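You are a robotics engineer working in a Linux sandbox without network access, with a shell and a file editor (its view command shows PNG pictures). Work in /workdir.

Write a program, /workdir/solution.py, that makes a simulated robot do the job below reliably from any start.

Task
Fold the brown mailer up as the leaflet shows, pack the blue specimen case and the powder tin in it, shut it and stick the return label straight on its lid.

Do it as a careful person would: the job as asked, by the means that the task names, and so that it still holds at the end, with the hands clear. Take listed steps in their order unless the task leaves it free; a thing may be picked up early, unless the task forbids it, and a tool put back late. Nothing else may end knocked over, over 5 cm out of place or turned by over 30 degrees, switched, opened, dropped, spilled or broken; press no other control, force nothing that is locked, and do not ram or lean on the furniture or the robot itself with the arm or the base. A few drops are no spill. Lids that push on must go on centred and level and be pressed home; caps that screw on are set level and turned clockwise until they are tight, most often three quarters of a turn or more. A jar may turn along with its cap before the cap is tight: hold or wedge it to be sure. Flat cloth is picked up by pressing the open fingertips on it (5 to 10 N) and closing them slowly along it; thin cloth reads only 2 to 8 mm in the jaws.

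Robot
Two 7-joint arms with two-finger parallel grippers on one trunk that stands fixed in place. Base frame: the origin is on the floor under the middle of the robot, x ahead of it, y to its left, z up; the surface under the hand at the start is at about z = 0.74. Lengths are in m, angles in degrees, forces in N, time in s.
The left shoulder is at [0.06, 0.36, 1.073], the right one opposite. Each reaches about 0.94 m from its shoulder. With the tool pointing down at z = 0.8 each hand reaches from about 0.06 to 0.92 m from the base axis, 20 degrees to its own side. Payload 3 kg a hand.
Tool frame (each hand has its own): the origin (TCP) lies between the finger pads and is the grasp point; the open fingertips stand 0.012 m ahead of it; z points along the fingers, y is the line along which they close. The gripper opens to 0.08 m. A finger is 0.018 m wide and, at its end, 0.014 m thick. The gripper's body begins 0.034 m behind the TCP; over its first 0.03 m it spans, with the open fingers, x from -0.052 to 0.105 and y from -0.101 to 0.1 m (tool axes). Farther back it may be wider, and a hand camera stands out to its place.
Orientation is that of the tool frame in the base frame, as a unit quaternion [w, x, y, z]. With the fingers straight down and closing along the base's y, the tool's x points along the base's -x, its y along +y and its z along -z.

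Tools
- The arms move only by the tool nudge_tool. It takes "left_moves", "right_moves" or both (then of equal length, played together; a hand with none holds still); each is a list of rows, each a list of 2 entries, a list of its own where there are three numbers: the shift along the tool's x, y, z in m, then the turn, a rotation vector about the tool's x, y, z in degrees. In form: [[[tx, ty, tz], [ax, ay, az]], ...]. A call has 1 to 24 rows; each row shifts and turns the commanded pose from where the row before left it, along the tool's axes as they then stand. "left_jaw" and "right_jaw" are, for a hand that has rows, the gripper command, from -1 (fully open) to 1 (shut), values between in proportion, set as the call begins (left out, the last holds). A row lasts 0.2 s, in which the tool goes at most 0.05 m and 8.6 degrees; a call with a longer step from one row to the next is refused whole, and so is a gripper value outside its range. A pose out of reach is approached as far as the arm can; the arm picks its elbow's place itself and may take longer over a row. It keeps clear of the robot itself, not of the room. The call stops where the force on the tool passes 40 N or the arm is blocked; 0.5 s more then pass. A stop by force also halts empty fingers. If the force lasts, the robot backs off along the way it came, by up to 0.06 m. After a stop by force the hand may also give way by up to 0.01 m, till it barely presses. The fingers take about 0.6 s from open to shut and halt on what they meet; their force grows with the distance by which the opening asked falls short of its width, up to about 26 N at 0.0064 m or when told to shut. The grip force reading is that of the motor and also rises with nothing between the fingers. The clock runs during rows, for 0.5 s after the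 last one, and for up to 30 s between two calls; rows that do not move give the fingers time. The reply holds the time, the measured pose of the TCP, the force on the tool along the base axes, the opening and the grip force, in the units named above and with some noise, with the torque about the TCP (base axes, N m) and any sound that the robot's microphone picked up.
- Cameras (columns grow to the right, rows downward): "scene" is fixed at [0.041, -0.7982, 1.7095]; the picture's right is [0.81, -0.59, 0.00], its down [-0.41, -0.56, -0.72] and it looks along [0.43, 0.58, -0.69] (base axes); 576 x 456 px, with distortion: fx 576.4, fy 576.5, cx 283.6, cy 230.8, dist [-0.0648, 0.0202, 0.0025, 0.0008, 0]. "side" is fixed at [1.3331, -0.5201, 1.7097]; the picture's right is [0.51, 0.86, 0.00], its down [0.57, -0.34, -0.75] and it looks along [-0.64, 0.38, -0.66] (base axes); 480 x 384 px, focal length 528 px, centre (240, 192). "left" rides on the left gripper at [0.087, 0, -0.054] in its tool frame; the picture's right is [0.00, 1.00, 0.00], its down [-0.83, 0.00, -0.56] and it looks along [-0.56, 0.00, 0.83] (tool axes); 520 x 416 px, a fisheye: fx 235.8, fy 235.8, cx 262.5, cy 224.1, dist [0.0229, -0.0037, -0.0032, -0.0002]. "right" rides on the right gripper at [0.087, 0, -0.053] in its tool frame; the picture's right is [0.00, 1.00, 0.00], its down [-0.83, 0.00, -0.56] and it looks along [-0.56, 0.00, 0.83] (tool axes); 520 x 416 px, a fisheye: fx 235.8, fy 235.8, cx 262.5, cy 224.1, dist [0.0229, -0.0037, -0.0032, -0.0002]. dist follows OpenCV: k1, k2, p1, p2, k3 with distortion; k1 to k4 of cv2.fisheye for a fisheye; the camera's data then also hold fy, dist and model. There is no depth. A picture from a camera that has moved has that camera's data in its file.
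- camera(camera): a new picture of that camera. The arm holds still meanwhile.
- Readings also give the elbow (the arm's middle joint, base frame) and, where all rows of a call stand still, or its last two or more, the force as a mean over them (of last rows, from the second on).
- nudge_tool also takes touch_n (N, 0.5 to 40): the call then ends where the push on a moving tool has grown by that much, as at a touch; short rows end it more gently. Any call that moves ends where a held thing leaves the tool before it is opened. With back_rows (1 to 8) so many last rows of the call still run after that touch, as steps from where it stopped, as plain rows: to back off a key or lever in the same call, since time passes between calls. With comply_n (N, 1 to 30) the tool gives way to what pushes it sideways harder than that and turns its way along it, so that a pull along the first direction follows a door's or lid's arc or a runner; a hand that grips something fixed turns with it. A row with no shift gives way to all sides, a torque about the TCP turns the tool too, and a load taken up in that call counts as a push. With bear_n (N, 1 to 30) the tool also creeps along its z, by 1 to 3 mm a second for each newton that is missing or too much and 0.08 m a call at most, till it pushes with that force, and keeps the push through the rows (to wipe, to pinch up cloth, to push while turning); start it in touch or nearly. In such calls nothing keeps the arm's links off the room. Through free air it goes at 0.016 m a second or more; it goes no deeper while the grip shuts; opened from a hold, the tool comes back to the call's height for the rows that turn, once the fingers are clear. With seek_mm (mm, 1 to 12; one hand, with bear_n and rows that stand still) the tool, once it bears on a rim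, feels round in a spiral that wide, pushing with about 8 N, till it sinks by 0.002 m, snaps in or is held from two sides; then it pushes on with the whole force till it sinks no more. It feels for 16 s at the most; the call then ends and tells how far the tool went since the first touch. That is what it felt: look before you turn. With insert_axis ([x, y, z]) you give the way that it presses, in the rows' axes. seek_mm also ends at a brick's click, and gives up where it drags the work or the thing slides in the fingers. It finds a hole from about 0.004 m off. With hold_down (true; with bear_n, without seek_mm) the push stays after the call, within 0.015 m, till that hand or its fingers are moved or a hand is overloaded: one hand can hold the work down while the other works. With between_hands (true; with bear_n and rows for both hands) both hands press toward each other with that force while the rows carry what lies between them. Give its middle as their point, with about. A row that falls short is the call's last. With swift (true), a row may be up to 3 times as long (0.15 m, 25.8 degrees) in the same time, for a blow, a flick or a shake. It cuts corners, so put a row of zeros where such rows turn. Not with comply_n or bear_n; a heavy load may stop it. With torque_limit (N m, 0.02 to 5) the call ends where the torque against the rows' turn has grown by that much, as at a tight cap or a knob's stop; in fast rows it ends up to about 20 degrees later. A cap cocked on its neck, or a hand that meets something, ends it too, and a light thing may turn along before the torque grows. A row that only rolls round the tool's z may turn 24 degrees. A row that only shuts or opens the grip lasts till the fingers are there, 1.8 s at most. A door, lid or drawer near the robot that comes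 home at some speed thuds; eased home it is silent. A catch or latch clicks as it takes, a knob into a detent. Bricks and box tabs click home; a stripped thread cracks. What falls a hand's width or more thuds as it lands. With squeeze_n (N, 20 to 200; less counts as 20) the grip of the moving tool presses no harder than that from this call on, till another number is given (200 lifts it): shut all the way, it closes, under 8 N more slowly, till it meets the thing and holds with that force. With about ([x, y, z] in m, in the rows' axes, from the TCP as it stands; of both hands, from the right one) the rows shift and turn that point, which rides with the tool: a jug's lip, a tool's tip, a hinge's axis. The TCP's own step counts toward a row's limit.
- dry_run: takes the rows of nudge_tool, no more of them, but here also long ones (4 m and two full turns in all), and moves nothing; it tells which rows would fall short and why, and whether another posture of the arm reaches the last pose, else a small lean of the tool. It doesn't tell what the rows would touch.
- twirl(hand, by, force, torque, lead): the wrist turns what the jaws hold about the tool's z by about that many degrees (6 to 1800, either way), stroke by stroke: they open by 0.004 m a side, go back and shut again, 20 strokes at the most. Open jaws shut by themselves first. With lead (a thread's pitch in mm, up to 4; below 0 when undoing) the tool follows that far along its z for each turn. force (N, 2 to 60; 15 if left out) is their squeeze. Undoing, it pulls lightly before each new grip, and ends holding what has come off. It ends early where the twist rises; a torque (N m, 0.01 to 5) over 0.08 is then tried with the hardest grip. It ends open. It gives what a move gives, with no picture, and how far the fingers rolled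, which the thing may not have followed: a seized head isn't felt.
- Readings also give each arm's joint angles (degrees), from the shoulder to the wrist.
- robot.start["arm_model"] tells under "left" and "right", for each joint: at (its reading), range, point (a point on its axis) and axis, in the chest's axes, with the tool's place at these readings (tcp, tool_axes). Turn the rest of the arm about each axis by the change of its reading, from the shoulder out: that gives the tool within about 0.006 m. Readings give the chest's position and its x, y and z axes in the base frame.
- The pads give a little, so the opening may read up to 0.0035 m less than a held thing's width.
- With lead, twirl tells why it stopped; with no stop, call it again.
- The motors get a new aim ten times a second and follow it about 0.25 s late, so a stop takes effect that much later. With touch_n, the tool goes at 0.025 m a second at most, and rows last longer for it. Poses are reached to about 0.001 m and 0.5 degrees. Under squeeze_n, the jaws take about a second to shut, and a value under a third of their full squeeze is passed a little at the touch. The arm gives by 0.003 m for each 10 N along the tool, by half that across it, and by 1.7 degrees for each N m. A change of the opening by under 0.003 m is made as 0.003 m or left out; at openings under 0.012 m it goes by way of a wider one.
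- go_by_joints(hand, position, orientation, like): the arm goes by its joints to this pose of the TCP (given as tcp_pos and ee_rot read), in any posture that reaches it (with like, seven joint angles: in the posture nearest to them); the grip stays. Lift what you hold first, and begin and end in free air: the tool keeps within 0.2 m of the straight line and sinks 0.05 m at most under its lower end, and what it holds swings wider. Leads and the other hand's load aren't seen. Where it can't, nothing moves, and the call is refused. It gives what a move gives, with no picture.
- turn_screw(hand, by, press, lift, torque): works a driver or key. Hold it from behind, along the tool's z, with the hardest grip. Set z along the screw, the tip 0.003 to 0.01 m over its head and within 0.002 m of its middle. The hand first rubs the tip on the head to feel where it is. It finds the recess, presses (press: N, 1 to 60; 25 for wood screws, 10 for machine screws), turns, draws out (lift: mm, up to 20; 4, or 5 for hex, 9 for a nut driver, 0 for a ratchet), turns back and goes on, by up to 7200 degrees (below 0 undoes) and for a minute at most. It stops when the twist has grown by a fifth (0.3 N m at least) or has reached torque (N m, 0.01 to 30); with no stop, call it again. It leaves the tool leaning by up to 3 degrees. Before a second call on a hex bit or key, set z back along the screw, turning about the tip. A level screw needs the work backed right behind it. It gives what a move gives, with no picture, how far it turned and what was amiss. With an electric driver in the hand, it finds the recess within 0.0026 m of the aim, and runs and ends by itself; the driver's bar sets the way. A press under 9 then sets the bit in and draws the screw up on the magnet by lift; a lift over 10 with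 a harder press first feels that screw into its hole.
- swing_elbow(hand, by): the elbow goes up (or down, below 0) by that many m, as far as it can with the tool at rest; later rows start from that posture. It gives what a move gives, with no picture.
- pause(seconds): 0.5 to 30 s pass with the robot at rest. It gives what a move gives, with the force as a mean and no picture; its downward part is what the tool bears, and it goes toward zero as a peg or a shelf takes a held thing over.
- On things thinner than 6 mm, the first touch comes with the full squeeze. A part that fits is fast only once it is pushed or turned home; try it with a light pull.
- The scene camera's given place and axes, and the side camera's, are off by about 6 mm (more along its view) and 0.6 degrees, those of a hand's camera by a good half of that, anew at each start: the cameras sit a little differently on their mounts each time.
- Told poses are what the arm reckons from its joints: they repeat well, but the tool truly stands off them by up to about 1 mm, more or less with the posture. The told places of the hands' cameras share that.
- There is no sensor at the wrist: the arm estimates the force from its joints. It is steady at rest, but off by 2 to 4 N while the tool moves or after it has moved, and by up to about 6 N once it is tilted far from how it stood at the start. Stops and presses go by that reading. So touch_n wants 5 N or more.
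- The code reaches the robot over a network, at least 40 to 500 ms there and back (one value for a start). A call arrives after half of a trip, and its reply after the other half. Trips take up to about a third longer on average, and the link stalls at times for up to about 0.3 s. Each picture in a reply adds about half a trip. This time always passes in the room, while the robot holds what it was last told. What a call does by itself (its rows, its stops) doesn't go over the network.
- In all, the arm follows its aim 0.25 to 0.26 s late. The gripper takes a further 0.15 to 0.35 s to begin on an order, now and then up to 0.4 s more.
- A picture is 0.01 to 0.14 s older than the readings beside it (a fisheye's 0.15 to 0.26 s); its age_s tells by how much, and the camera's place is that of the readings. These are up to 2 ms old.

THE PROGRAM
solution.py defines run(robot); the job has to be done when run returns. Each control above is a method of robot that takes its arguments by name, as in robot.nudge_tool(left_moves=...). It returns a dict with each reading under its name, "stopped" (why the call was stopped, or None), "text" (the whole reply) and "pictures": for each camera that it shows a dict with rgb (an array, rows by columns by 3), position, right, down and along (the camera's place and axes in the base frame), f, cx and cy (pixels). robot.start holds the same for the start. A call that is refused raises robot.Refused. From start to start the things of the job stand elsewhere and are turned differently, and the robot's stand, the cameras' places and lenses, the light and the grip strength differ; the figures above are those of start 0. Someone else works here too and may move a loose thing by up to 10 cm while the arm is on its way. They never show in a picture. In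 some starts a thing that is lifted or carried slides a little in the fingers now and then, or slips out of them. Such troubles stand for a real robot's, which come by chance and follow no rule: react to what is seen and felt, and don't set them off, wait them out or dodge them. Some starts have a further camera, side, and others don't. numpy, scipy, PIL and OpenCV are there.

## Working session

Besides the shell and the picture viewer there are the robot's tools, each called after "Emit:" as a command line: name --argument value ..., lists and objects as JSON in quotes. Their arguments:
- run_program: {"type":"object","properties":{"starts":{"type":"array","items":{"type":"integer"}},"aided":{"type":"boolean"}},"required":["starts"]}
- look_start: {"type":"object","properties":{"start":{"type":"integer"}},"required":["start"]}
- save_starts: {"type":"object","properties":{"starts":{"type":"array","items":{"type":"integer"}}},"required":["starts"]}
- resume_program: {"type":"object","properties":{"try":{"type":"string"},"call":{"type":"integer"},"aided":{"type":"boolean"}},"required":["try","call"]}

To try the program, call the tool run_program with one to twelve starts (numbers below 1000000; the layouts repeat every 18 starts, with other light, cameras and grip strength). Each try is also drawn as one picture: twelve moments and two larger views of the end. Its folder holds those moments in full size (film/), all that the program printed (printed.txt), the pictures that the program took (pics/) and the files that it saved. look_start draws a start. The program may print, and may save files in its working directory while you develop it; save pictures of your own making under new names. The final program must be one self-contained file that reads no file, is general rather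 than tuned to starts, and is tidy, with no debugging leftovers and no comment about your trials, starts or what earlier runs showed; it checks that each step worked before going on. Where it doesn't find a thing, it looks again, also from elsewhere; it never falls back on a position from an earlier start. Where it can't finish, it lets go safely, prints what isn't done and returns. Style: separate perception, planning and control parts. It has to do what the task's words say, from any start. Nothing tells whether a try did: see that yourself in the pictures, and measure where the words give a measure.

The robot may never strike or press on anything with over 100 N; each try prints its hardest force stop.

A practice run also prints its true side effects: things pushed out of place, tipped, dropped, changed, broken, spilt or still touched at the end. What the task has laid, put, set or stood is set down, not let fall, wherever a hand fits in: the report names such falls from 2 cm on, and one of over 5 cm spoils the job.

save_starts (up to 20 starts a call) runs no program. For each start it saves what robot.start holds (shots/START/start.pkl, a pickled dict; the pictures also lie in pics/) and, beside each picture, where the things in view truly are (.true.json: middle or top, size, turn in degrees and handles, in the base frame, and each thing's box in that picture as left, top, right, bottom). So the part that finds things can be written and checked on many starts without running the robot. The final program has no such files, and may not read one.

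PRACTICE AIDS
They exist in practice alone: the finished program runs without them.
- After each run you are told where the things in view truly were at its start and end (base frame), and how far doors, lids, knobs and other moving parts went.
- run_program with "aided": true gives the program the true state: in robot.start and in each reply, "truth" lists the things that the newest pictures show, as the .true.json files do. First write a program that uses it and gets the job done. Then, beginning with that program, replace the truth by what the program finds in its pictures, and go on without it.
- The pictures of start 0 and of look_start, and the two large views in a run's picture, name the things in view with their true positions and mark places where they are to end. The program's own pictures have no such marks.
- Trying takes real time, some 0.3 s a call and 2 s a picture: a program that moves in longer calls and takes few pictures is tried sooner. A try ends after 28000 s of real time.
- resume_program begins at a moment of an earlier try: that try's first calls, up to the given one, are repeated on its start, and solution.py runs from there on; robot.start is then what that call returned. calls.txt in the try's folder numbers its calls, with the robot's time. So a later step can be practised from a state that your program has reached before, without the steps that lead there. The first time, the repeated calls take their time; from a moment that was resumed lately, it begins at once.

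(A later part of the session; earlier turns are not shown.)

```bash
cd /workdir && ls -la . dev st && cat b.sh && cat dev/p_ctl.py
```

```text
.:
total 56
drwxr-xr-x  9 agent agent  4096 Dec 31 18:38 .
drwxr-xr-x 22 root  root   4096 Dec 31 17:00 ..
-rwxr-xr-x  1 agent agent   451 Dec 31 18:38 b.sh
drwxr-xr-x  2 agent agent  4096 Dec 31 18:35 dev
drwxr-xr-x  2 agent agent  4096 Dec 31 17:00 pics
drwxr-xr-x 21 agent agent  4096 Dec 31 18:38 runs
drwxr-xr-x 20 agent agent  4096 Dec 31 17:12 shots
-rw-r--r--  1 agent agent 10734 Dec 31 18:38 solution.py
drwxr-xr-x  2 agent agent  4096 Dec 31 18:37 st
drwxr-xr-x  3 agent agent  4096 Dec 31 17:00 start0
drwxr-xr-x  2 agent agent  4096 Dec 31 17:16 v

dev:
total 88
drwxr-xr-x 2 agent agent  4096 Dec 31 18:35 .
drwxr-xr-x 9 agent agent  4096 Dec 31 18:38 ..
-rw-r--r-- 1 agent agent  1226 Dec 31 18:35 aid.py
-rw-r--r-- 1 agent agent  2546 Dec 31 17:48 ctl0.py
-rw-r--r-- 1 agent agent  1169 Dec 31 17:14 e1.py
-rw-r--r-- 1 agent agent  2675 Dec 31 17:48 e2.py
-rw-r--r-- 1 agent agent   829 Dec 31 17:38 e3.py
-rw-r--r-- 1 agent agent  1900 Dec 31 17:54 e4.py
-rw-r--r-- 1 agent agent  1617 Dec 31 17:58 e5.py
-rw-r--r-- 1 agent agent  1513 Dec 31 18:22 e6.py
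-rw-r--r-- 1 agent agent  1528 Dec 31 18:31 e7.py
-rw-r--r-- 1 agent agent  2422 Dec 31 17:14 geo.py
-rw-r--r-- 1 agent agent   997 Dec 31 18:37 lt.py
-rw-r--r-- 1 agent agent  5309 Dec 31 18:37 p_ctl.py
-rw-r--r-- 1 agent agent  3844 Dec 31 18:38 p_job.py
-rw-r--r-- 1 agent agent 16173 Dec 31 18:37 sim.py
-rw-r--r-- 1 agent agent   956 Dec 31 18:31 t1.py
-rw-r--r-- 1 agent agent  1127 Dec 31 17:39 x0.py

st:
total 16
drwxr-xr-x 2 agent agent 4096 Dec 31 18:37 .
drwxr-xr-x 9 agent agent 4096 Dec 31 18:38 ..
-rw-r--r-- 1 agent agent 2270 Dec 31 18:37 back_wall
-rw-r--r-- 1 agent agent 2270 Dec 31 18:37 front_wall
#!/bin/bash
# b.sh 'step;step' : aided build
cd /workdir
(cat dev/p_ctl.py dev/p_job.py dev/aid.py; cat <<EOT


def run(robot):
    j=Job(robot)
    for h in (j.left,j.right): h.loaded=False
    try:
        for s in """$1""".split(';'):
            if '=' in s and '(' not in s.split('=')[0]: exec(s)
            else: eval('j.'+s+('' if '(' in s else '()'))
    except Trouble as e:
        print('TROUBLE',e); j.mark('trouble')
EOT
) > solution.py
import math

import cv2
import numpy as np
from scipy.spatial.transform import Rotation

TABLE = 0.74
LEFT, RIGHT = 1, -1
TIP = 12.2
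DOWN = np.array([[-1., 0, 0], [0, 1, 0], [0, 0, -1]])


def turn(axis, degrees):
    return Rotation.from_euler(axis, degrees, degrees=True).as_matrix()


def sin(degrees):
    return math.sin(math.radians(degrees))


def cos(degrees):
    return math.cos(math.radians(degrees))


def sweep(first, last, step=8.0):
    return np.linspace(first, last, int(abs(last - first) / step) + 2)


def attitude(lean_u=0.0, lean_v=0.0, yaw=0.0):
    """Tool axes with the wrist leaning toward +u and +v; at yaw 0 the camera is on the -u side."""
    return turn('y', lean_u) @ turn('x', -lean_v) @ turn('z', yaw) @ DOWN


class Frame:
    """A frame on the table, used in mm: u ahead, v to the left, z up."""

    def __init__(self, x, y, yaw):
        self.origin = np.array([x, y, TABLE])
        self.yaw = yaw
        self.axes = turn('z', yaw)

    def point(self, u, v, z=0.0):
        return self.origin + self.axes @ np.array([u, v, z]) / 1000

    def local(self, point):
        return (np.asarray(point) - self.origin) @ self.axes * 1000

    def pose(self, u, v, z, axes=DOWN, at=(0, 0, TIP)):
        """The tool pose that puts the tool's point `at` on (u, v, z)."""
        axes = self.axes @ axes
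        return self.point(u, v, z) - axes @ np.array(at) / 1000, axes


class Trouble(Exception):
    """A step did not work."""


class Hand:
    def __init__(self, rig, side):
        self.rig, self.side = rig, side
        self.name = 'left' if side == LEFT else 'right'
        self.aim = None
        self.loaded = False

    def reading(self, key):
        return self.rig.last[f'{self.name}_{key}']

    @property
    def pose(self):
        w, x, y, z = self.reading('ee_rot')
        return np.array(self.reading('tcp_pos')), Rotation.from_quat([x, y, z, w]).as_matrix()

    @property
    def width(self):
        return self.reading('gripper_width') * 1000

    @property
    def force(self):
        return np.array(self.reading('ft_force'))

    @property
    def start(self):
        """Where the next rows begin: under load the commanded pose is not the measured one."""
        return self.aim if self.loaded and self.aim else self.pose

    def rows(self, way, speed):
        place, axes = self.start
        rows = []
        for goal, goal_axes in way:
            spin = Rotation.from_matrix(axes.T @ goal_axes).as_rotvec()
            count = max(1, math.ceil(np.linalg.norm(goal - place) * 5000 / speed),
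                        math.ceil(np.degrees(np.linalg.norm(spin)) / 8.4))
            for _ in range(count):
                rows.append([(axes.T @ (goal - place) / count).tolist(), np.degrees(spin / count).tolist()])
                axes = axes @ Rotation.from_rotvec(spin / count).as_matrix()
            place = goal
        return rows

    def move(self, *way, speed=230, opening=None, unload=False, **options):
        """Goes through the poses at up to `speed` mm/s; tells whether a touch ended the move."""
        rows = self.rows(way, speed)
        self.aim = None
        self.loaded = self.loaded and not unload
        if opening is not None:
            options[f'{self.name}_jaw'] = 1 - opening / 40
        for first in range(0, len(rows), 24):
            stop = self.rig.call('nudge_tool', **{f'{self.name}_moves': rows[first:first + 24]}, **options)['stopped']
            if stop and 'touch_n' in options and 'as much as' in stop:
                return True
            if stop:
                raise Trouble(f'the {self.name} hand was {stop}')
        miss = np.linalg.norm(self.pose[0] - way[-1][0]) * 1000
        if miss > (15 if self.loaded else 6):
            raise Trouble(f'the {self.name} hand fell {miss:.0f} mm short')
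        self.aim = way[-1]
        return False

    def shifted(self, shift):
        place, axes = self.start
        return place + np.array(shift) / 1000, axes

    def backed(self, distance):
        return self.shifted(-distance * self.start[1][:, 2])

    def raised(self, z):
        """The present pose with the TCP at least z mm over the table."""
        return self.shifted((0, 0, max(5, z - (self.start[0][2] - TABLE) * 1000)))

    def jaws(self, opening, **options):
        still = [[[0, 0, 0], [0, 0, 0]]] * 3
        self.rig.call('nudge_tool', **{f'{self.name}_moves': still, f'{self.name}_jaw': 1 - opening / 40}, **options)

    def grip(self, **options):
        self.jaws(0, **options)
        self.loaded = True

    def press(self, force, reach=16):
        """Feels its way down and stays pressing with about that force."""
        if not self.move(self.shifted((0, 0, -reach)), speed=15, touch_n=6):
            raise Trouble(f'the {self.name} hand felt nothing under it')
        self.loaded = True
        self.move(self.shifted((0, 0, -force / 3.2)), speed=20)


class Rig:
    def __init__(self, robot):
        self.robot = robot
        self.last = dict(robot.start)
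        self.hand = {side: Hand(self, side) for side in (LEFT, RIGHT)}

    def call(self, tool, **arguments):
        reply = getattr(self.robot, tool)(**arguments)
        self.last.update(reply)
        return reply

    def wait(self, seconds):
        self.call('pause', seconds=seconds)
```

```bash
cd /workdir && cat dev/p_job.py dev/aid.py dev/lt.py
```

```text
HALF, WALL, SIDE, EAR_V = 51.5, 62.8, 88.3, 85.0
MID = 1.5


def front_grip(box, wall, base=0.0, v=-55.0, reach=45.0, slack=0.0):
    """Pose of a hand that holds the front wall, with wall and base raised to these angles."""
    radius = 2 * HALF + slack
    u = HALF - radius * cos(base) - reach * cos(wall)
    z = MID + radius * sin(base) + reach * sin(wall)
    return box.pose(u, v, z, attitude(wall - 90, 0, 90), (0, 0, 0))


def between(a, b, t):
    x, y, _ = a.origin + t * (b.origin - a.origin)
    return Frame(x, y, a.yaw + t * (b.yaw - a.yaw))


class Job:
    edge, site_y = .365, -.02
    def __init__(self, robot):
        self.rig = Rig(robot)
        self.left, self.right = self.rig.hand[LEFT], self.rig.hand[RIGHT]

    def take_front_wall(self):
        """Slides the blank till its front wall overhangs the table, grips that and sets the blank square."""
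        left, right = self.left, self.right
        box = self.locate()
        self.site = Frame(self.edge + .055, self.site_y, 0)
        self.grip_v = -55.0
        hold = attitude(0, 0, -90)
        left.move(box.pose(0, 125, 140, hold), box.pose(0, 125, 12, hold), opening=70)
        left.press(12)
        for _ in range(4):
            tcp = box.point(-88, self.grip_v)
            shift = np.array([self.edge - .036 - tcp[0], self.site.origin[1] - box.origin[1], 0]) * 1000
            if abs(shift[0]) < 8 and abs(shift[1]) < 15:
                break
            left.move(left.shifted(shift), speed=100)
            box = self.locate(); self.mark('drag')
        grip, axes = front_grip(box, 35)
        right.move(box.pose(-150, -55, 110, attitude(0, 0, 90)), (grip + box.axes @ (-.04, 0, .03), axes), opening=80)
        right.move((grip + box.axes @ (-.03, 0, -.01), axes), (grip + (0, 0, -.005), axes), (grip, axes), speed=100)
        right.grip(); self.mark('grip')
        left.move(left.raised(120), unload=True)
        right.move(*[front_grip(between(box, self.site, t), 35) for t in np.linspace(0, 1, 8)], speed=100); self.mark('placed')

    def back_wall(self):
        box = self.site
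        left, right = self.left, self.right
        hold = attitude(20, 0, -179)
        left.move(box.pose(120, 150, 130, attitude(0, 0, -120)), box.pose(178, 82, 80, hold), box.pose(178, 82, 12, hold, (9, 0, TIP)), opening=60)
        left.press(20); self.mark('hold')
        way = lambda first, last: [front_grip(box, min(95, a + 35), a, slack=0) for a in sweep(first, last, 6)]
        right.move(*way(0, 60), speed=100); self.mark('60')
        right.move(*way(60, 138), speed=100); self.rig.wait(2); self.mark('138')
        right.move(*way(138, 80), speed=100); self.mark('80')
        left.move(left.backed(50), box.pose(150, 240, 170, attitude(0, 0, -135)), box.pose(50, 300, 200, attitude(0, 0, -90)), unload=True)
        right.move(*way(80, 0), speed=100); self.mark('0')

    def front_wall(self):
        box = self.locate()
        left, right = self.left, self.right
        hold = attitude(0, 0, -90)
        left.move(box.pose(0, 190, 120, hold), box.pose(0, 190, 11, hold), opening=60)
        left.press(25); self.mark('hold')
        right.move(*[front_grip(box, a) for a in sweep(35, 88)], speed=100); self.mark('88')
        right.jaws(80)
        right.move(right.shifted((-20, 0, 70)), box.pose(-125, -35, 90), box.pose(-125, -35, 24), unload=True)
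        right.jaws(0); self.mark('behind')
        way = [box.pose(-HALF - 48 * cos(a) - 2 * sin(a), -35, MID + 48 * sin(a) - 2 * cos(a), DOWN, (-9, 0, TIP)) for a in sweep(35, 150, 6)]
        right.move(*way[:-4], speed=100)
        right.move(*way[-4:], speed=20, touch_n=10); self.rig.wait(2); self.mark('143')
        right.move(*way[-6:5:-2], box.pose(-100, -35, 45), box.pose(-110, -35, 120), speed=120)
        left.move(left.raised(120), unload=True); self.mark('free')


def truth_frame(T):
    T={t['name'].replace('brown mailer ',''):t for t in T}
    m=T['brown mailer']; c=m['centre']; a=m['yaw']+90
    l=T.get('left outer wall'); r=T.get('right outer wall')
    if l and r:
        d=np.array(l['pivot'])-r['pivot']; a=np.degrees(np.arctan2(-d[0],d[1]))
    return Frame(c[0],c[1],a),{k:t['now'] for k,t in T.items() if 'now' in t},T
def _truth(self):
    T={}
    for c in getattr(self,'aidcams',('side',)):
        T.update({t['name']:t for t in self.rig.call('camera',camera=c)['truth']})
    return list(T.values())
def _locate(self):
    box,self.angles,self.T=truth_frame(_truth(self)); return box
def _mark(self,tag,**kw):
    r=self.rig.robot
    if hasattr(r,'report'):
        r.report(tag)
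        for k in VIEWS: r.shot(tag,**{**k,**kw})
    else:
        box,A,T=truth_frame(_truth(self)); m=T['brown mailer']; L=self.rig.last
        print('%-8s t%.0f'%(tag,L['clock']),m['centre'],'%.1f'%box.yaw,'tilt',m['tilt'],' '.join('%s=%.0f'%(''.join(w[0] for w in k.split()),a) for k,a in A.items() if abs(a)>2.5),'F',*[np.round(h.force).astype(int) for h in (self.left,self.right)],'w %.1f %.1f'%(self.left.width,self.right.width))
VIEWS=[dict()]
Job.locate=_locate; Job.mark=_mark
"""local test: python3 dev/lt.py FROM 'step;step' [views] [k=v ...]   (state saved under each step's name)"""
import sys,time,traceback; sys.path.insert(0,'dev')
from sim import Sim
for n in ('p_ctl','p_job','aid'): exec(compile(open('dev/%s.py'%n).read(),n,'exec'))
kw=dict(x=.42,y=-.03,yaw=0); kw.update({a.split('=')[0]:eval(a.split('=')[1]) for a in sys.argv[4:]})
r=Sim(**kw); tag=''.join(sys.argv[4:])
if sys.argv[1]!='-': r.restore(open('st/'+sys.argv[1]+tag,'rb').read())
if len(sys.argv)>3: VIEWS[:]=[dict(az=v[0],el=v[1],size=v[2] if len(v)>2 else .5) for v in eval(sys.argv[3])]
j=Job(r)
for h in r.h: H=j.rig.hand[1 if h=='left' else -1]; H.aim=(r.h[h]['p'].copy(),r.h[h]['R'].copy()); H.loaded=np.linalg.norm(r.h[h]['F'])>3
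try:
    for s in sys.argv[2].split(';'):
        eval('j.'+s+('' if '(' in s else '()')); open('st/'+''.join(c for c in s if c.isalnum() or c in '_-')+tag,'wb').write(r.state())
except Trouble as e: print('TROUBLE',e); j.mark('trouble')
if r.frames: r.film()
```

```bash
cd /workdir && cat dev/sim.py
```

```text
"""Local stand-in for the robot: my own rough model of mailer and hands."""
import os,warnings; os.environ['MUJOCO_GL']='disable'
import numpy as np, mujoco, cv2, copy, pickle
from scipy.spatial.transform import Rotation as Rot
def mir(P,su=1,sv=1): return [(su*u,sv*v) for u,v in P]
EAR=[(55.5,85),(113.5,85),(111.5,108),(99,132),(60,132),(55.5,128)]
WING=[(118,76.8),(120,88),(126,100),(136,112),(149,123),(161,131),(191,131),(208,76.8)]
PAN={'base':(None,None,None,[(-51.5,-88.3),(51.5,-88.3),(51.5,88.3),(-51.5,88.3)],0),
 'front wall':('base',(-51.5,0),(0,1),[(-51.5,-85),(-114.3,-85),(-114.3,85),(-51.5,85)],170),
 'back wall':('base',(51.5,0),(0,-1),[(51.5,-85),(114.3,-85),(114.3,85),(51.5,85)],170),
 'lid':('back wall',(114.3,0),(0,-1),[(114.3,-77.5),(214.3,-77.5),(214.3,77.5),(114.3,77.5)],155),
 'tuck flap':('lid',(214.3,0),(0,-1),[(214.3,-71),(255,-71),(268,-58),(268,58),(255,71),(214.3,71)],142)}
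for n,s in (('left',1),('right',-1)):
    PAN[n+' front ear']=('front wall',(-84,85*s),(s,0),mir(EAR,-1,s),58)
    PAN[n+' back ear']=('back wall',(84,85*s),(s,0),mir(EAR,1,s),58)
    PAN[n+' lid wing']=('lid',(163,76.8*s),(s,0),mir(WING,1,s),90)
    PAN[n+' outer wall']=('base',(0,88.3*s),(s,0),mir([(-53,88.3),(53,88.3),(53,151.4),(-53,151.4)],1,s),106)
    PAN[n+' wall top']=(n+' outer wall',(0,151.4*s),(s,0),mir([(-49,151.4),(49,151.4),(49,158.1),(-49,158.1)],1,s),98)
    PAN[n+' inner wall']=(n+' wall top',(0,158.1*s),(s,0),mir([(-49,158.1),(49,158.1),(46.5,219.2),(-46.5,219.2)],1,s),98)
def f(*a): return ' '.join('%.6g'%x for x in a)
DOWN=np.array([[-1.,0,0],[0,1,0],[0,0,-1]])
class Refused(Exception): pass
class Sim:
    Refused=Refused
    def __init__(s,x=.535,y=-.007,yaw=-3,keep=.57,k=.16,gam=.5,edge=.365,mu=.65,mut=.45,feeder=(.574,-.346,4),case=(.519,.277,-102),tin=(.634,.325),log=True,seed=0,noise=.0004):
        s.keep=keep; s.log=log; s.rng=np.random.default_rng(seed); s.noise=noise; s.edge=edge
        A='';
        def body(n):
            nonlocal A
            par,piv,ax,P,L=PAN[n]; P=np.array(P)/1e3
            A+=f'<mesh name="{n}" vertex="{f(*[c for u,v in P for z in (-.0015,.0015) for c in (u,v,z)])}"/>'
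            if par is None: t=f'<body name="{n}" pos="{f(x,y,.7415)}" euler="0 0 {yaw}"><freejoint/>'
            else:
                kk=k*(L/170)**gam
                t=f'<body name="{n}"><joint name="{n}" pos="{f(piv[0]/1e3,piv[1]/1e3,0)}" axis="{f(*ax,0)}" stiffness="{kk}" damping="{kk*.04}" frictionloss="{kk*.022}" armature="2e-5" range="-70 143" solreflimit=".004 1" solimplimit=".99 .999 .001"/>'
            t+=f'<geom name="{n}" type="mesh" mesh="{n}" density="170" friction="{mut}" rgba=".75 .58 .36 1"/>'
            if 'inner' in n: t+=f'<site name="{n}" pos="{f(0,.2192*np.sign(P[0,1]),0)}"/>'
            if par is None: t+=''.join(f'<site name="slot {m}" pos="{f(0,.0816*q,.0019)}"/>' for m,q in (('left',1),('right',-1)))
            return t+''.join(body(c) for c in PAN if PAN[c][0]==n)+'</body>'
        B=body('base'); H=''; E=''; U=''
        def box(n,a,b,c,col='.9 .9 .9 1',ex=''): return f'<geom name="{n}" type="box" pos="{f(*[(p[0]+p[1])/2e3 for p in (a,b,c)])}" size="{f(*[abs(p[0]-p[1])/2e3 for p in (a,b,c)])}" rgba="{col}" {ex}/>'
        def hull(n,secs):
            nonlocal A
            A+=f'<mesh name="{n}" vertex="{f(*[c/1e3 for z,x0,x1,y0,y1 in secs for xx in (x0,x1) for yy in (y0,y1) for c in (xx,yy,z)])}"/>'
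        hull('hb',[(-34,-19,19,-100,100),(-50,-26,26,-102,102),(-100,-31,31,-100,100),(-110,-31,31,-45,45)])
        hull('f1',[(12.2,-8,8,2,13),(11.2,-9,9,2,14),(-36,-10.5,10.5,3,26)]); hull('f-1',[(12.2,-8,8,-2,-13),(11.2,-9,9,-2,-14),(-36,-10.5,10.5,-3,-26)])
        for h,col in (('left','.6 .8 1 1'),('right','1 .7 .7 1')):
            ex='mass="0" friction=".4"'
            H+=f'<body name="{h}" gravcomp="1"><inertial pos="0 0 0" mass="3" diaginertia=".02 .02 .02"/>'+''.join(f'<joint name="{h}{i}" type="slide" axis="{a}" damping="250"/>' for i,a in enumerate(('1 0 0','0 1 0','0 0 1')))+f'<joint name="{h}r" type="ball" damping="1.6"/>'
            H+=f'<geom name="{h} body" type="mesh" mesh="hb" rgba="{col}" {ex}/>'+box(h+' block',(-53,-25),(-17,17),(-45,-83),'.2 .2 .2 1',ex)+box(h+' cam',(80,114),(-15,15),(-50,-83),'.3 .3 .3 1',ex)+box(h+' bracket',(25,90),(-12,12),(-68,-83),'.3 .3 .3 1',ex)
            H+=f'<geom name="{h} link7" type="cylinder" size=".045 .04" pos="0 0 -.15" rgba="{col}" {ex}/><geom name="{h} link6" type="cylinder" size=".055 .06" pos="0 0 -.25" rgba="{col}" {ex}/>'
            for q in (1,-1):
                H+=f'<body name="{h} f{q}" gravcomp="1"><joint name="{h} f{q}" type="slide" axis="0 {q} 0" range="0 .04" damping="60" armature=".2"/><geom name="{h} finger{q}" type="mesh" mesh="f{q}" mass=".05" friction="{mu}" rgba=".35 .35 .4 1"/>'+''.join(f'<geom name="{h} finger{q}#{a}{c}" type="sphere" size=".002" pos="{a*.007} {q*.002} {.002+c*.008}" mass="0" friction="{mu}" rgba=".3 .3 .3 1"/>' for a in (-1,0,1) for c in (-1,0,1))+'</body>'
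            H+='</body>'; E+=f'<joint joint1="{h} f1" joint2="{h} f-1" solref=".004 1" solimp=".99 .999 .001"/><connect name="tab {h}" site1="{h} inner wall" site2="slot {h}" active="false" solref=".01 1"/>'
            U+=f'<exclude body1="{h} f1" body2="{h} f-1"/><exclude body1="{h} outer wall" body2="{h} inner wall"/>'
        xml=f'''<mujoco><option timestep=".001" integrator="implicitfast" cone="elliptic" impratio="10" noslip_iterations="3"><flag multiccd="enable"/></option>
<default><geom solref=".004 1" solimp=".98 .998 .0005"/></default><asset>{A}</asset><worldbody>
{box('table',(edge*1e3,1300),(-900,900),(700,740),'.85 .85 .7 1',f'friction="{mut}"')}
<geom name="feeder" type="box" size=".06 .059 .0375" pos="{f(feeder[0],feeder[1],.7775)}" euler="0 0 {feeder[2]}" rgba=".25 .25 .3 1"/>
<geom name="leaflet" type="box" size=".002 .21 .15" pos=".865 -.02 .876" euler="0 25 0" rgba="1 1 1 1"/>
<body name="blue specimen case" pos="{f(case[0],case[1],.749)}" euler="0 0 {case[2]}"><freejoint/><geom name="case" type="box" size=".038 .024 .009" mass=".04" friction=".45" rgba=".1 .3 .9 1"/></body>
<body name="powder tin" pos="{f(tin[0],tin[1],.749)}"><freejoint/><geom name="tin" type="cylinder" size=".0245 .009" mass=".04" friction=".45" rgba=".6 .6 .6 1"/></body>
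{B}{H}</worldbody><equality>{E}</equality><contact>{U}</contact></mujoco>'''
        s.m=m=mujoco.MjModel.from_xml_string(xml); s.d=d=mujoco.MjData(m)
        s.J=[n for n in PAN if n!='base']; s.qa=np.array([m.joint(n).qposadr[0] for n in s.J])
        s.h={}
        for h,p in (('left',(.5916,.3554,1.0518)),('right',(.516,-.1548,1.0747))):
            j=m.joint(h+'0'); o=dict(q=j.qposadr[0],v=j.dofadr[0],p=np.array(p),R=DOWN.copy(),w=.08,wc=.08,F=np.zeros(3),hold=None,sq=26.)
            d.qpos[o['q']:o['q']+3]=p; d.qpos[o['q']+3:o['q']+7]=[0,0,1,0]; d.qpos[o['q']+7:o['q']+9]=.04; s.h[h]=o
        s.gn=[m.geom(i).name for i in range(m.ngeom)]; s.hits={}; s.frames=[]; s.calls=0; s.sound=''
        mujoco.mj_forward(m,d); s.start=s.reply(None)
    def state(s): return pickle.dumps((s.d.qpos.copy(),s.d.qvel.copy(),s.m.qpos_spring.copy(),s.d.eq_active.copy(),s.h,s.d.time))
    def restore(s,b):
        s.d.qpos[:],s.d.qvel[:],s.m.qpos_spring[:],s.d.eq_active[:],s.h,s.d.time=pickle.loads(b); mujoco.mj_forward(s.m,s.d); s.start=s.reply(None)
    def pose(s,h):
        o=s.h[h]; R=np.zeros(9); mujoco.mju_quat2Mat(R,s.d.qpos[o['q']+3:o['q']+7]); return s.d.qpos[o['q']:o['q']+3].copy(),R.reshape(3,3)
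    def tick(s,vel={}):
        m,d=s.m,s.d; dt=.004
        for h,o in s.h.items():
            v,w=vel.get(h,(np.zeros(3),np.zeros(3)))
            if o['hold'] is not None and h not in vel:
                ax,n=o['hold']; v=ax*np.clip((n+o['F']@ax)*.002,-.01,.01)
            o['p']=o['p']+v*dt
            if w.any():
                q=np.zeros(4); a=np.linalg.norm(w); mujoco.mju_axisAngle2Quat(q,w/a,a*dt); Q=np.zeros(9); mujoco.mju_quat2Mat(Q,q); o['R']=Q.reshape(3,3)@o['R']
            p,R=s.pose(h); e=o['p']-p; z=R[:,2]; F=6600*e-3300*z*(z@e); D=R.T@o['R']; r=.5*np.array([D[2,1]-D[1,2],D[0,2]-D[2,0],D[1,0]-D[0,1]])
            d.qfrc_applied[o['v']:o['v']+3]=F+250*v; d.qfrc_applied[o['v']+3:o['v']+6]=34*r+1.6*(R.T@w)
            o['F']=.8*o['F']+.2*d.qfrc_constraint[o['v']:o['v']+3]
            o['wc']+=np.clip(o['w']-o['wc'],-.13*dt,.13*dt)
            d.qfrc_applied[o['v']+6:o['v']+8]=np.clip((o['wc']-d.qpos[o['q']+7]-d.qpos[o['q']+8])*4000,-o['sq'],26)
        q=d.qpos[s.qa]; r=m.qpos_spring[s.qa]
        m.qpos_spring[s.qa]=np.minimum(np.maximum(r,np.minimum(q-.227,np.where(q>0,s.keep*q,9))),q+.4)
        mujoco.mj_step(m,d,4)
    def watch(s):
        m,d=s.m,s.d; F=np.zeros(6); acc={}
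        for i in range(d.ncon):
            a,b=sorted((s.gn[d.contact.geom1[i]].split('#')[0],s.gn[d.contact.geom2[i]].split('#')[0]))
            if any(k in a+b for k in ('body','block','cam','bracket','link','finger','feeder','leaflet')):
                mujoco.mj_contactForce(m,d,i,F); k=(a+'~'+b).replace('finger-1','f').replace('finger1','f'); acc[k]=acc.get(k,0)+F[0]
        for k,v in acc.items(): s.hits[k]=max(s.hits.get(k,0),v)
        for h in s.h:
            e=m.equality('tab '+h).id
            if not d.eq_active[e] and np.linalg.norm(d.site(h+' inner wall').xpos-d.site('slot '+h).xpos)<.002: d.eq_active[e]=1; s.sound='a click'
    def idle(s,t):
        for i in range(int(t/.02)):
            for j in range(5): s.tick()
            s.watch()
    def nudge_tool(s,left_moves=None,right_moves=None,left_jaw=None,right_jaw=None,touch_n=None,bear_n=None,hold_down=False,insert_axis=None,squeeze_n=None,**kw):
        assert not kw,kw
        mv={h:r for h,r in (('left',left_moves),('right',right_moves)) if r}; stop=None; n=len(list(mv.values())[0]); assert n<=24
        for h,j in (('left',left_jaw),('right',right_jaw)):
            if h in mv:
                s.h[h]['hold']=None
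                if j is not None: s.h[h]['w']=.04*(1-j) if j<1 else -.01
                if squeeze_n: s.h[h]['sq']=min(26,squeeze_n)
        F0={h:s.h[h]['F'].copy() for h in mv}; goal={h:(s.h[h]['p'].copy(),s.h[h]['R'].copy()) for h in mv}
        for i in range(n):
            vel={}; T=.2
            for h in mv:
                t,r=np.array(mv[h][i][0],float),np.array(mv[h][i][1],float)
                if np.linalg.norm(t)>.05 or (np.linalg.norm(r)>8.6 and (r[0] or r[1] or abs(r[2])>24)): raise Refused('long row')
                if touch_n: T=max(T,np.ceil(np.linalg.norm(t)/.025/.02)*.02)
                vel[h]=(s.h[h]['R']@t,s.h[h]['R']@np.radians(r))
            for k in range(int(round(T/.02))):
                V={h:(v/T,w/T) for h,(v,w) in vel.items()}
                if bear_n:
                    for h in mv:
                        o=s.h[h]; ax=o['R']@np.array(insert_axis if insert_axis is not None else (0,0,1.)); miss=bear_n+o['F']@ax
                        V[h]=(V[h][0]+ax*np.clip(miss*.002,-.03,.03),V[h][1])
                for j in range(5): s.tick(V)
                s.watch()
                for h,o in s.h.items():
                    if np.linalg.norm(o['F'])>40: stop=f'stopped in row {i+1} ({h} hand): the force on the tool passed its limit at {np.linalg.norm(o["F"]):.0f} N'
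                    elif touch_n and h in mv and np.linalg.norm(o['F']-F0[h])>touch_n: stop=f'stopped in row {i+1} ({h} hand): the force on the tool changed by as much as was asked'
                if stop: break
            if stop:
                for h in mv: s.h[h]['p'],s.h[h]['R']=s.pose(h)
                break
        if hold_down and not stop:
            for h in mv: o=s.h[h]; o['hold']=(o['R']@np.array(insert_axis if insert_axis is not None else (0,0,1.)),bear_n)
        s.idle(.5); return s.reply(stop)
    def pause(s,seconds): s.idle(min(seconds,1)); return s.reply(None)
    def camera(s,camera): r=s.reply(None); r['pictures']={camera:None}; return r
    def truth(s):
        d=s.d; T=[]
        for n,name in (('base','brown mailer'),('blue specimen case',)*2,('powder tin',)*2):
            b=d.body(n); R=b.xmat.reshape(3,3); T.append(dict(name=name,centre=b.xpos.round(4).tolist(),yaw=round(np.degrees(np.arctan2(-R[1,1],-R[0,1])),1) if n=='base' else round(np.degrees(np.arctan2(R[1,0],R[0,0]))),tilt=round(np.degrees(np.arccos(min(1,R[2,2]))),1)))
        for n,q in zip(s.J,s.qa):
            b=d.body(n); R=b.xmat.reshape(3,3); T.append(dict(name='brown mailer '+n,now=round(np.degrees(d.qpos[q]),1),pivot=d.joint(n).xanchor.tolist(),axis=d.joint(n).xaxis.tolist()))
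        return T
    def reply(s,stop):
        r=dict(stopped=stop,text=s.sound,clock=s.d.time,pictures={},truth=s.truth()); s.sound=''; s.calls+=1
        for h,o in s.h.items():
            p,R=s.pose(h); r[h+'_tcp_pos']=p.tolist(); r[h+'_ee_rot']=s.d.qpos[o['q']+3:o['q']+7].tolist(); r[h+'_ft_force']=o['F'].round(1).tolist()
            r[h+'_gripper_width']=round(float(s.d.qpos[o['q']+7]+s.d.qpos[o['q']+8]),4); r[h+'_grasp_force']=-s.d.qfrc_applied[o['v']+6]
        return r
    def gap(s):
        a=[i for i,n in enumerate(s.gn) if '#' not in n and n.startswith('left') and not n[5:] in [k[5:] for k in PAN]]; b=[i for i,n in enumerate(s.gn) if '#' not in n and n.startswith('right') and not n[6:] in [k[6:] for k in PAN]]
        return min(mujoco.mj_geomDistance(s.m,s.d,i,j,.3,None) for i in a for j in b)
    def report(s,tag=''):
        T=s.truth(); short=lambda k:''.join(w[0] for w in k.split()[2:])
        print('%-10s t%.0f'%(tag,s.d.time),np.round(T[0]['centre'],3),T[0]['yaw'],'tilt',T[0]['tilt'],' '.join('%s=%.0f'%(short(t['name']),t['now']) for t in T[3:] if abs(t['now'])>2.5),'gap%.0f'%(s.gap()*1e3))
        if s.hits: print('      ',', '.join('%s %.1f'%(k.replace('left','L').replace('right','R'),v) for k,v in s.hits.items() if v>.05))
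        s.hits={}
    def hulls(s):
        from scipy.spatial import ConvexHull
        m=s.m; s.H=[]
        for i in range(m.ngeom):
            z=m.geom_size[i]; t=m.geom_type[i]
            if t==7: k=m.geom_dataid[i]; V=m.mesh_vert[m.mesh_vertadr[k]:m.mesh_vertadr[k]+m.mesh_vertnum[k]].astype(float)
            elif t in (6,2): z=z if t==6 else z[0]; V=np.array([[x,y,w] for x in (-1,1) for y in (-1,1) for w in (-1,1)])*z
            elif t==6: V=np.array([[x,y,w] for x in (-1,1) for y in (-1,1) for w in (-1,1)])*z
            else: V=np.array([[z[0]*np.cos(a),z[0]*np.sin(a),w*z[1]] for a in np.arange(12)*np.pi/6 for w in (-1,1)])
            c=ConvexHull(V); s.H.append((V,c.simplices,c.equations[:,:3]))
    def shot(s,tag='',az=-130,el=25,size=.5,at=None,W=320,H=260,hide=('leaflet',)):
        m,d=s.m,s.d; at=d.body('base').xpos+[.02,0,.07] if at is None else np.array(at); a,e=np.radians([az,el])
        n=np.array([np.cos(a)*np.cos(e),np.sin(a)*np.cos(e),np.sin(e)]); r=np.cross([0,0,1],n); r/=np.linalg.norm(r); u=np.cross(n,r)
        if not hasattr(s,'H'): s.hulls()
        Z=np.full((H,W),-9.); g=np.full((H,W),-1); im=np.full((H,W,3),.3); A=np.array([r*W/size,-u*W/size,n]); jj,ii=np.meshgrid(np.arange(W),np.arange(H)); L=np.array([-.4,-.3,.85])
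        for i,(V,T,N) in enumerate(s.H):
            if '#' in s.gn[i] or s.gn[i] in hide or (s.gn[i]=='feeder' and el<15): continue
            R=d.geom_xmat[i].reshape(3,3); P=(V@R.T+d.geom_xpos[i]-at)@A.T+[W/2,H/2,0]; N=N@R.T
            for t,nn in zip(T,N):
                if nn@n<1e-3: continue
                Q=P[t]; k=np.zeros((H,W),np.uint8); cv2.fillConvexPoly(k,np.round(Q[:,:2]*16).astype(np.int32),1,8,4); k=k>0
                try: c=np.linalg.solve(np.c_[Q[:,:2],np.ones(3)],Q[:,2])
                except Exception: continue
                z=np.clip(c[0]*jj[k]+c[1]*ii[k]+c[2],Q[:,2].min(),Q[:,2].max()); w=z>Z[k]; y,x=ii[k][w],jj[k][w]
                Z[y,x]=z[w]; g[y,x]=i; im[y,x]=m.geom_rgba[i,:3]*(.62+.38*(nn@L))
        ed=(g!=np.roll(g,1,0))|(g!=np.roll(g,1,1)); im[ed]*=.45; im=(im*255).clip(0,255).astype(np.uint8)
        cv2.putText(im,tag,(3,12),0,.45,(255,60,60),1); s.frames.append(im)
    def film(s,path='v/a.png',cols=4):
        F=s.frames; F=F+[F[0]*0]*(-len(F)%cols); cv2.imwrite(path,np.vstack([np.hstack(F[i:i+cols]) for i in range(0,len(F),cols)])[:,:,::-1])
```

View /workdir/start0/pics/000_scene.png

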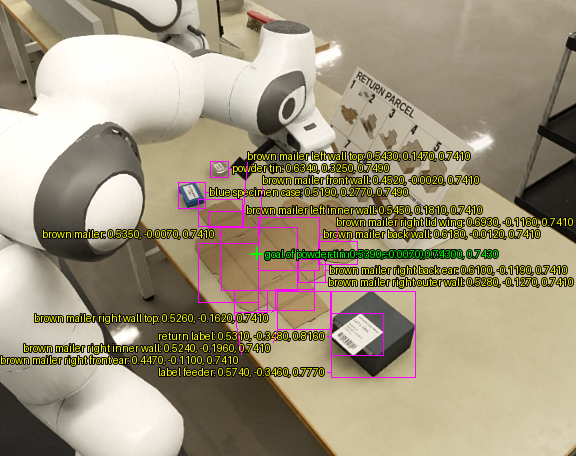

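View /workdir/start0/pics/000_side.png

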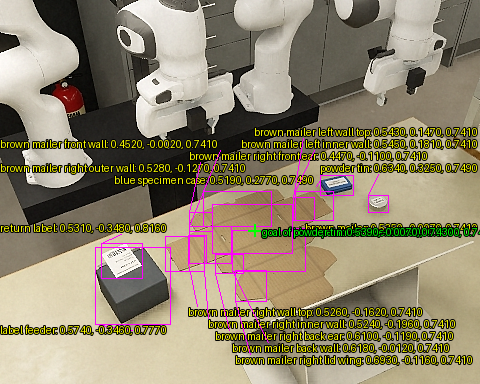

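```bash
cd /workdir && ls v runs runs/020_start0 runs/020_start0/* && cat runs/020_start0/printed.txt && cat dev/geo.py
```

```text
runs/020_start0/calls.txt
runs/020_start0/film.png
runs/020_start0/printed.txt
runs/020_start0/solution.py

runs:
002_start0
003_start0
004_start0
005_start0
006_start0
007_start0
008_start0
009_start4
010_start4
011_start4
012_start4
013_start4
014_start0
015_start0
016_start0
017_start0
018_start0
019_start0
020_start0

runs/020_start0:
calls.txt
film
film.png
pics
printed.txt
solution.py

runs/020_start0/film:
00_0s.png
01_0s.png
02_0s.png
03_6s.png
04_6s.png
05_6s.png
06_6s.png
07_6s.png
08_6s.png
09_10s.png
10_10s.png
11_10s.png

runs/020_start0/pics:
000_left.json
000_left.png
000_right.json
000_right.png
000_scene.json
000_scene.png
000_side.json
000_side.png
001_side.json
001_side.png
007_side.json
007_side.png

v:
a.png
b.png
Traceback (most recent call last):
  File "solution.py", line 268, in run
    else: eval('j.'+s+('' if '(' in s else '()'))
          ~~~~^^^^^^^^^^^^^^^^^^^^^^^^^^^^^^^^^^^
  File "<string>", line 1, in <module>
  File "solution.py", line 198, in take_front_wall
    box = self.locate(); self.mark('drag')
                         ~~~~~~~~~^^^^^^^^
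  File "solution.py", line 253, in _mark
    r.report(tag)
    ~~~~~~~~^^^^^
TypeError: Robot.__getattr__.<locals>.call() takes 0 positional arguments but 1 was given
import numpy as np, cv2, json, pickle
from scipy.spatial.transform import Rotation as Rot
def project(cam, P):
    P=np.asarray(P,float); sh=P.shape[:-1]
    d=P.reshape(-1,3)-np.asarray(cam['position'])
    x=d@np.asarray(cam['right']); y=d@np.asarray(cam['down']); z=d@np.asarray(cam['along'])
    f=cam['f']; fy=cam.get('fy',f); k=cam.get('dist'); m=cam.get('model')
    if m=='fisheye':
        r=np.hypot(x,y); th=np.arctan2(r,z); t2=th*th
        td=th*(1+t2*(k[0]+t2*(k[1]+t2*(k[2]+t2*k[3]))))
        s=td/np.maximum(r,1e-9); u=x*s; v=y*s
    else:
        z=np.maximum(z,1e-3); u=x/z; v=y/z
        if k is not None:
            r2=u*u+v*v; g=1+r2*(k[0]+r2*(k[1]+r2*k[4]))
            u,v=u*g+2*k[2]*u*v+k[3]*(r2+2*u*u), v*g+k[2]*(r2+2*v*v)+2*k[3]*u*v
    return np.stack([cam['cx']+f*u,cam['cy']+fy*v],-1).reshape(sh+(2,))
def rays(cam, uv):
    uv=np.asarray(uv,float).reshape(-1,2)
    f=cam['f']; fy=cam.get('fy',f); k=cam.get('dist'); m=cam.get('model')
    u=(uv[:,0]-cam['cx'])/f; v=(uv[:,1]-cam['cy'])/fy
    if m=='fisheye':
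        td=np.hypot(u,v); th=td.copy()
        for _ in range(12):
            t2=th*th; th=td/(1+t2*(k[0]+t2*(k[1]+t2*(k[2]+t2*k[3]))))
        s=np.sin(th)/np.maximum(td,1e-9); d=np.stack([u*s,v*s,np.cos(th)],-1)
    else:
        x,y=u.copy(),v.copy()
        if k is not None:
            for _ in range(10):
                r2=x*x+y*y; g=1+r2*(k[0]+r2*(k[1]+r2*k[4]))
                x=(u-2*k[2]*x*y-k[3]*(r2+2*x*x))/g; y=(v-k[2]*(r2+2*y*y)-2*k[3]*x*y)/g
        d=np.stack([x,y,np.ones_like(x)],-1); d/=np.linalg.norm(d,axis=1,keepdims=True)
    return d@np.array([cam['right'],cam['down'],cam['along']])
def on_plane(cam,uv,z):
    d=rays(cam,uv); p=np.asarray(cam['position']); return p+d*((z-p[2])/d[:,2])[:,None]
def tri(cams,uvs):
    A=np.zeros((3,3)); b=np.zeros(3)
    for c,uv in zip(cams,uvs):
        d=rays(c,uv)[0]; M=np.eye(3)-np.outer(d,d); A+=M; b+=M@np.asarray(c['position'])
    return np.linalg.solve(A,b)
def load(path):
    c=json.load(open(path.replace('.png','.json'))); c['rgb']=cv2.imread(path)[:,:,::-1].copy(); return c
def warp(cam,o,ex,ey,w,h):
    j,i=np.meshgrid(np.arange(w),np.arange(h))
    P=np.asarray(o)+j[...,None]*np.asarray(ex)+i[...,None]*np.asarray(ey)
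    uv=project(cam,P).astype(np.float32)
    return cv2.remap(cam['rgb'],uv[...,0],uv[...,1],cv2.INTER_CUBIC)
def save(p,rgb): cv2.imwrite(p,np.ascontiguousarray(rgb[:,:,::-1]))
```

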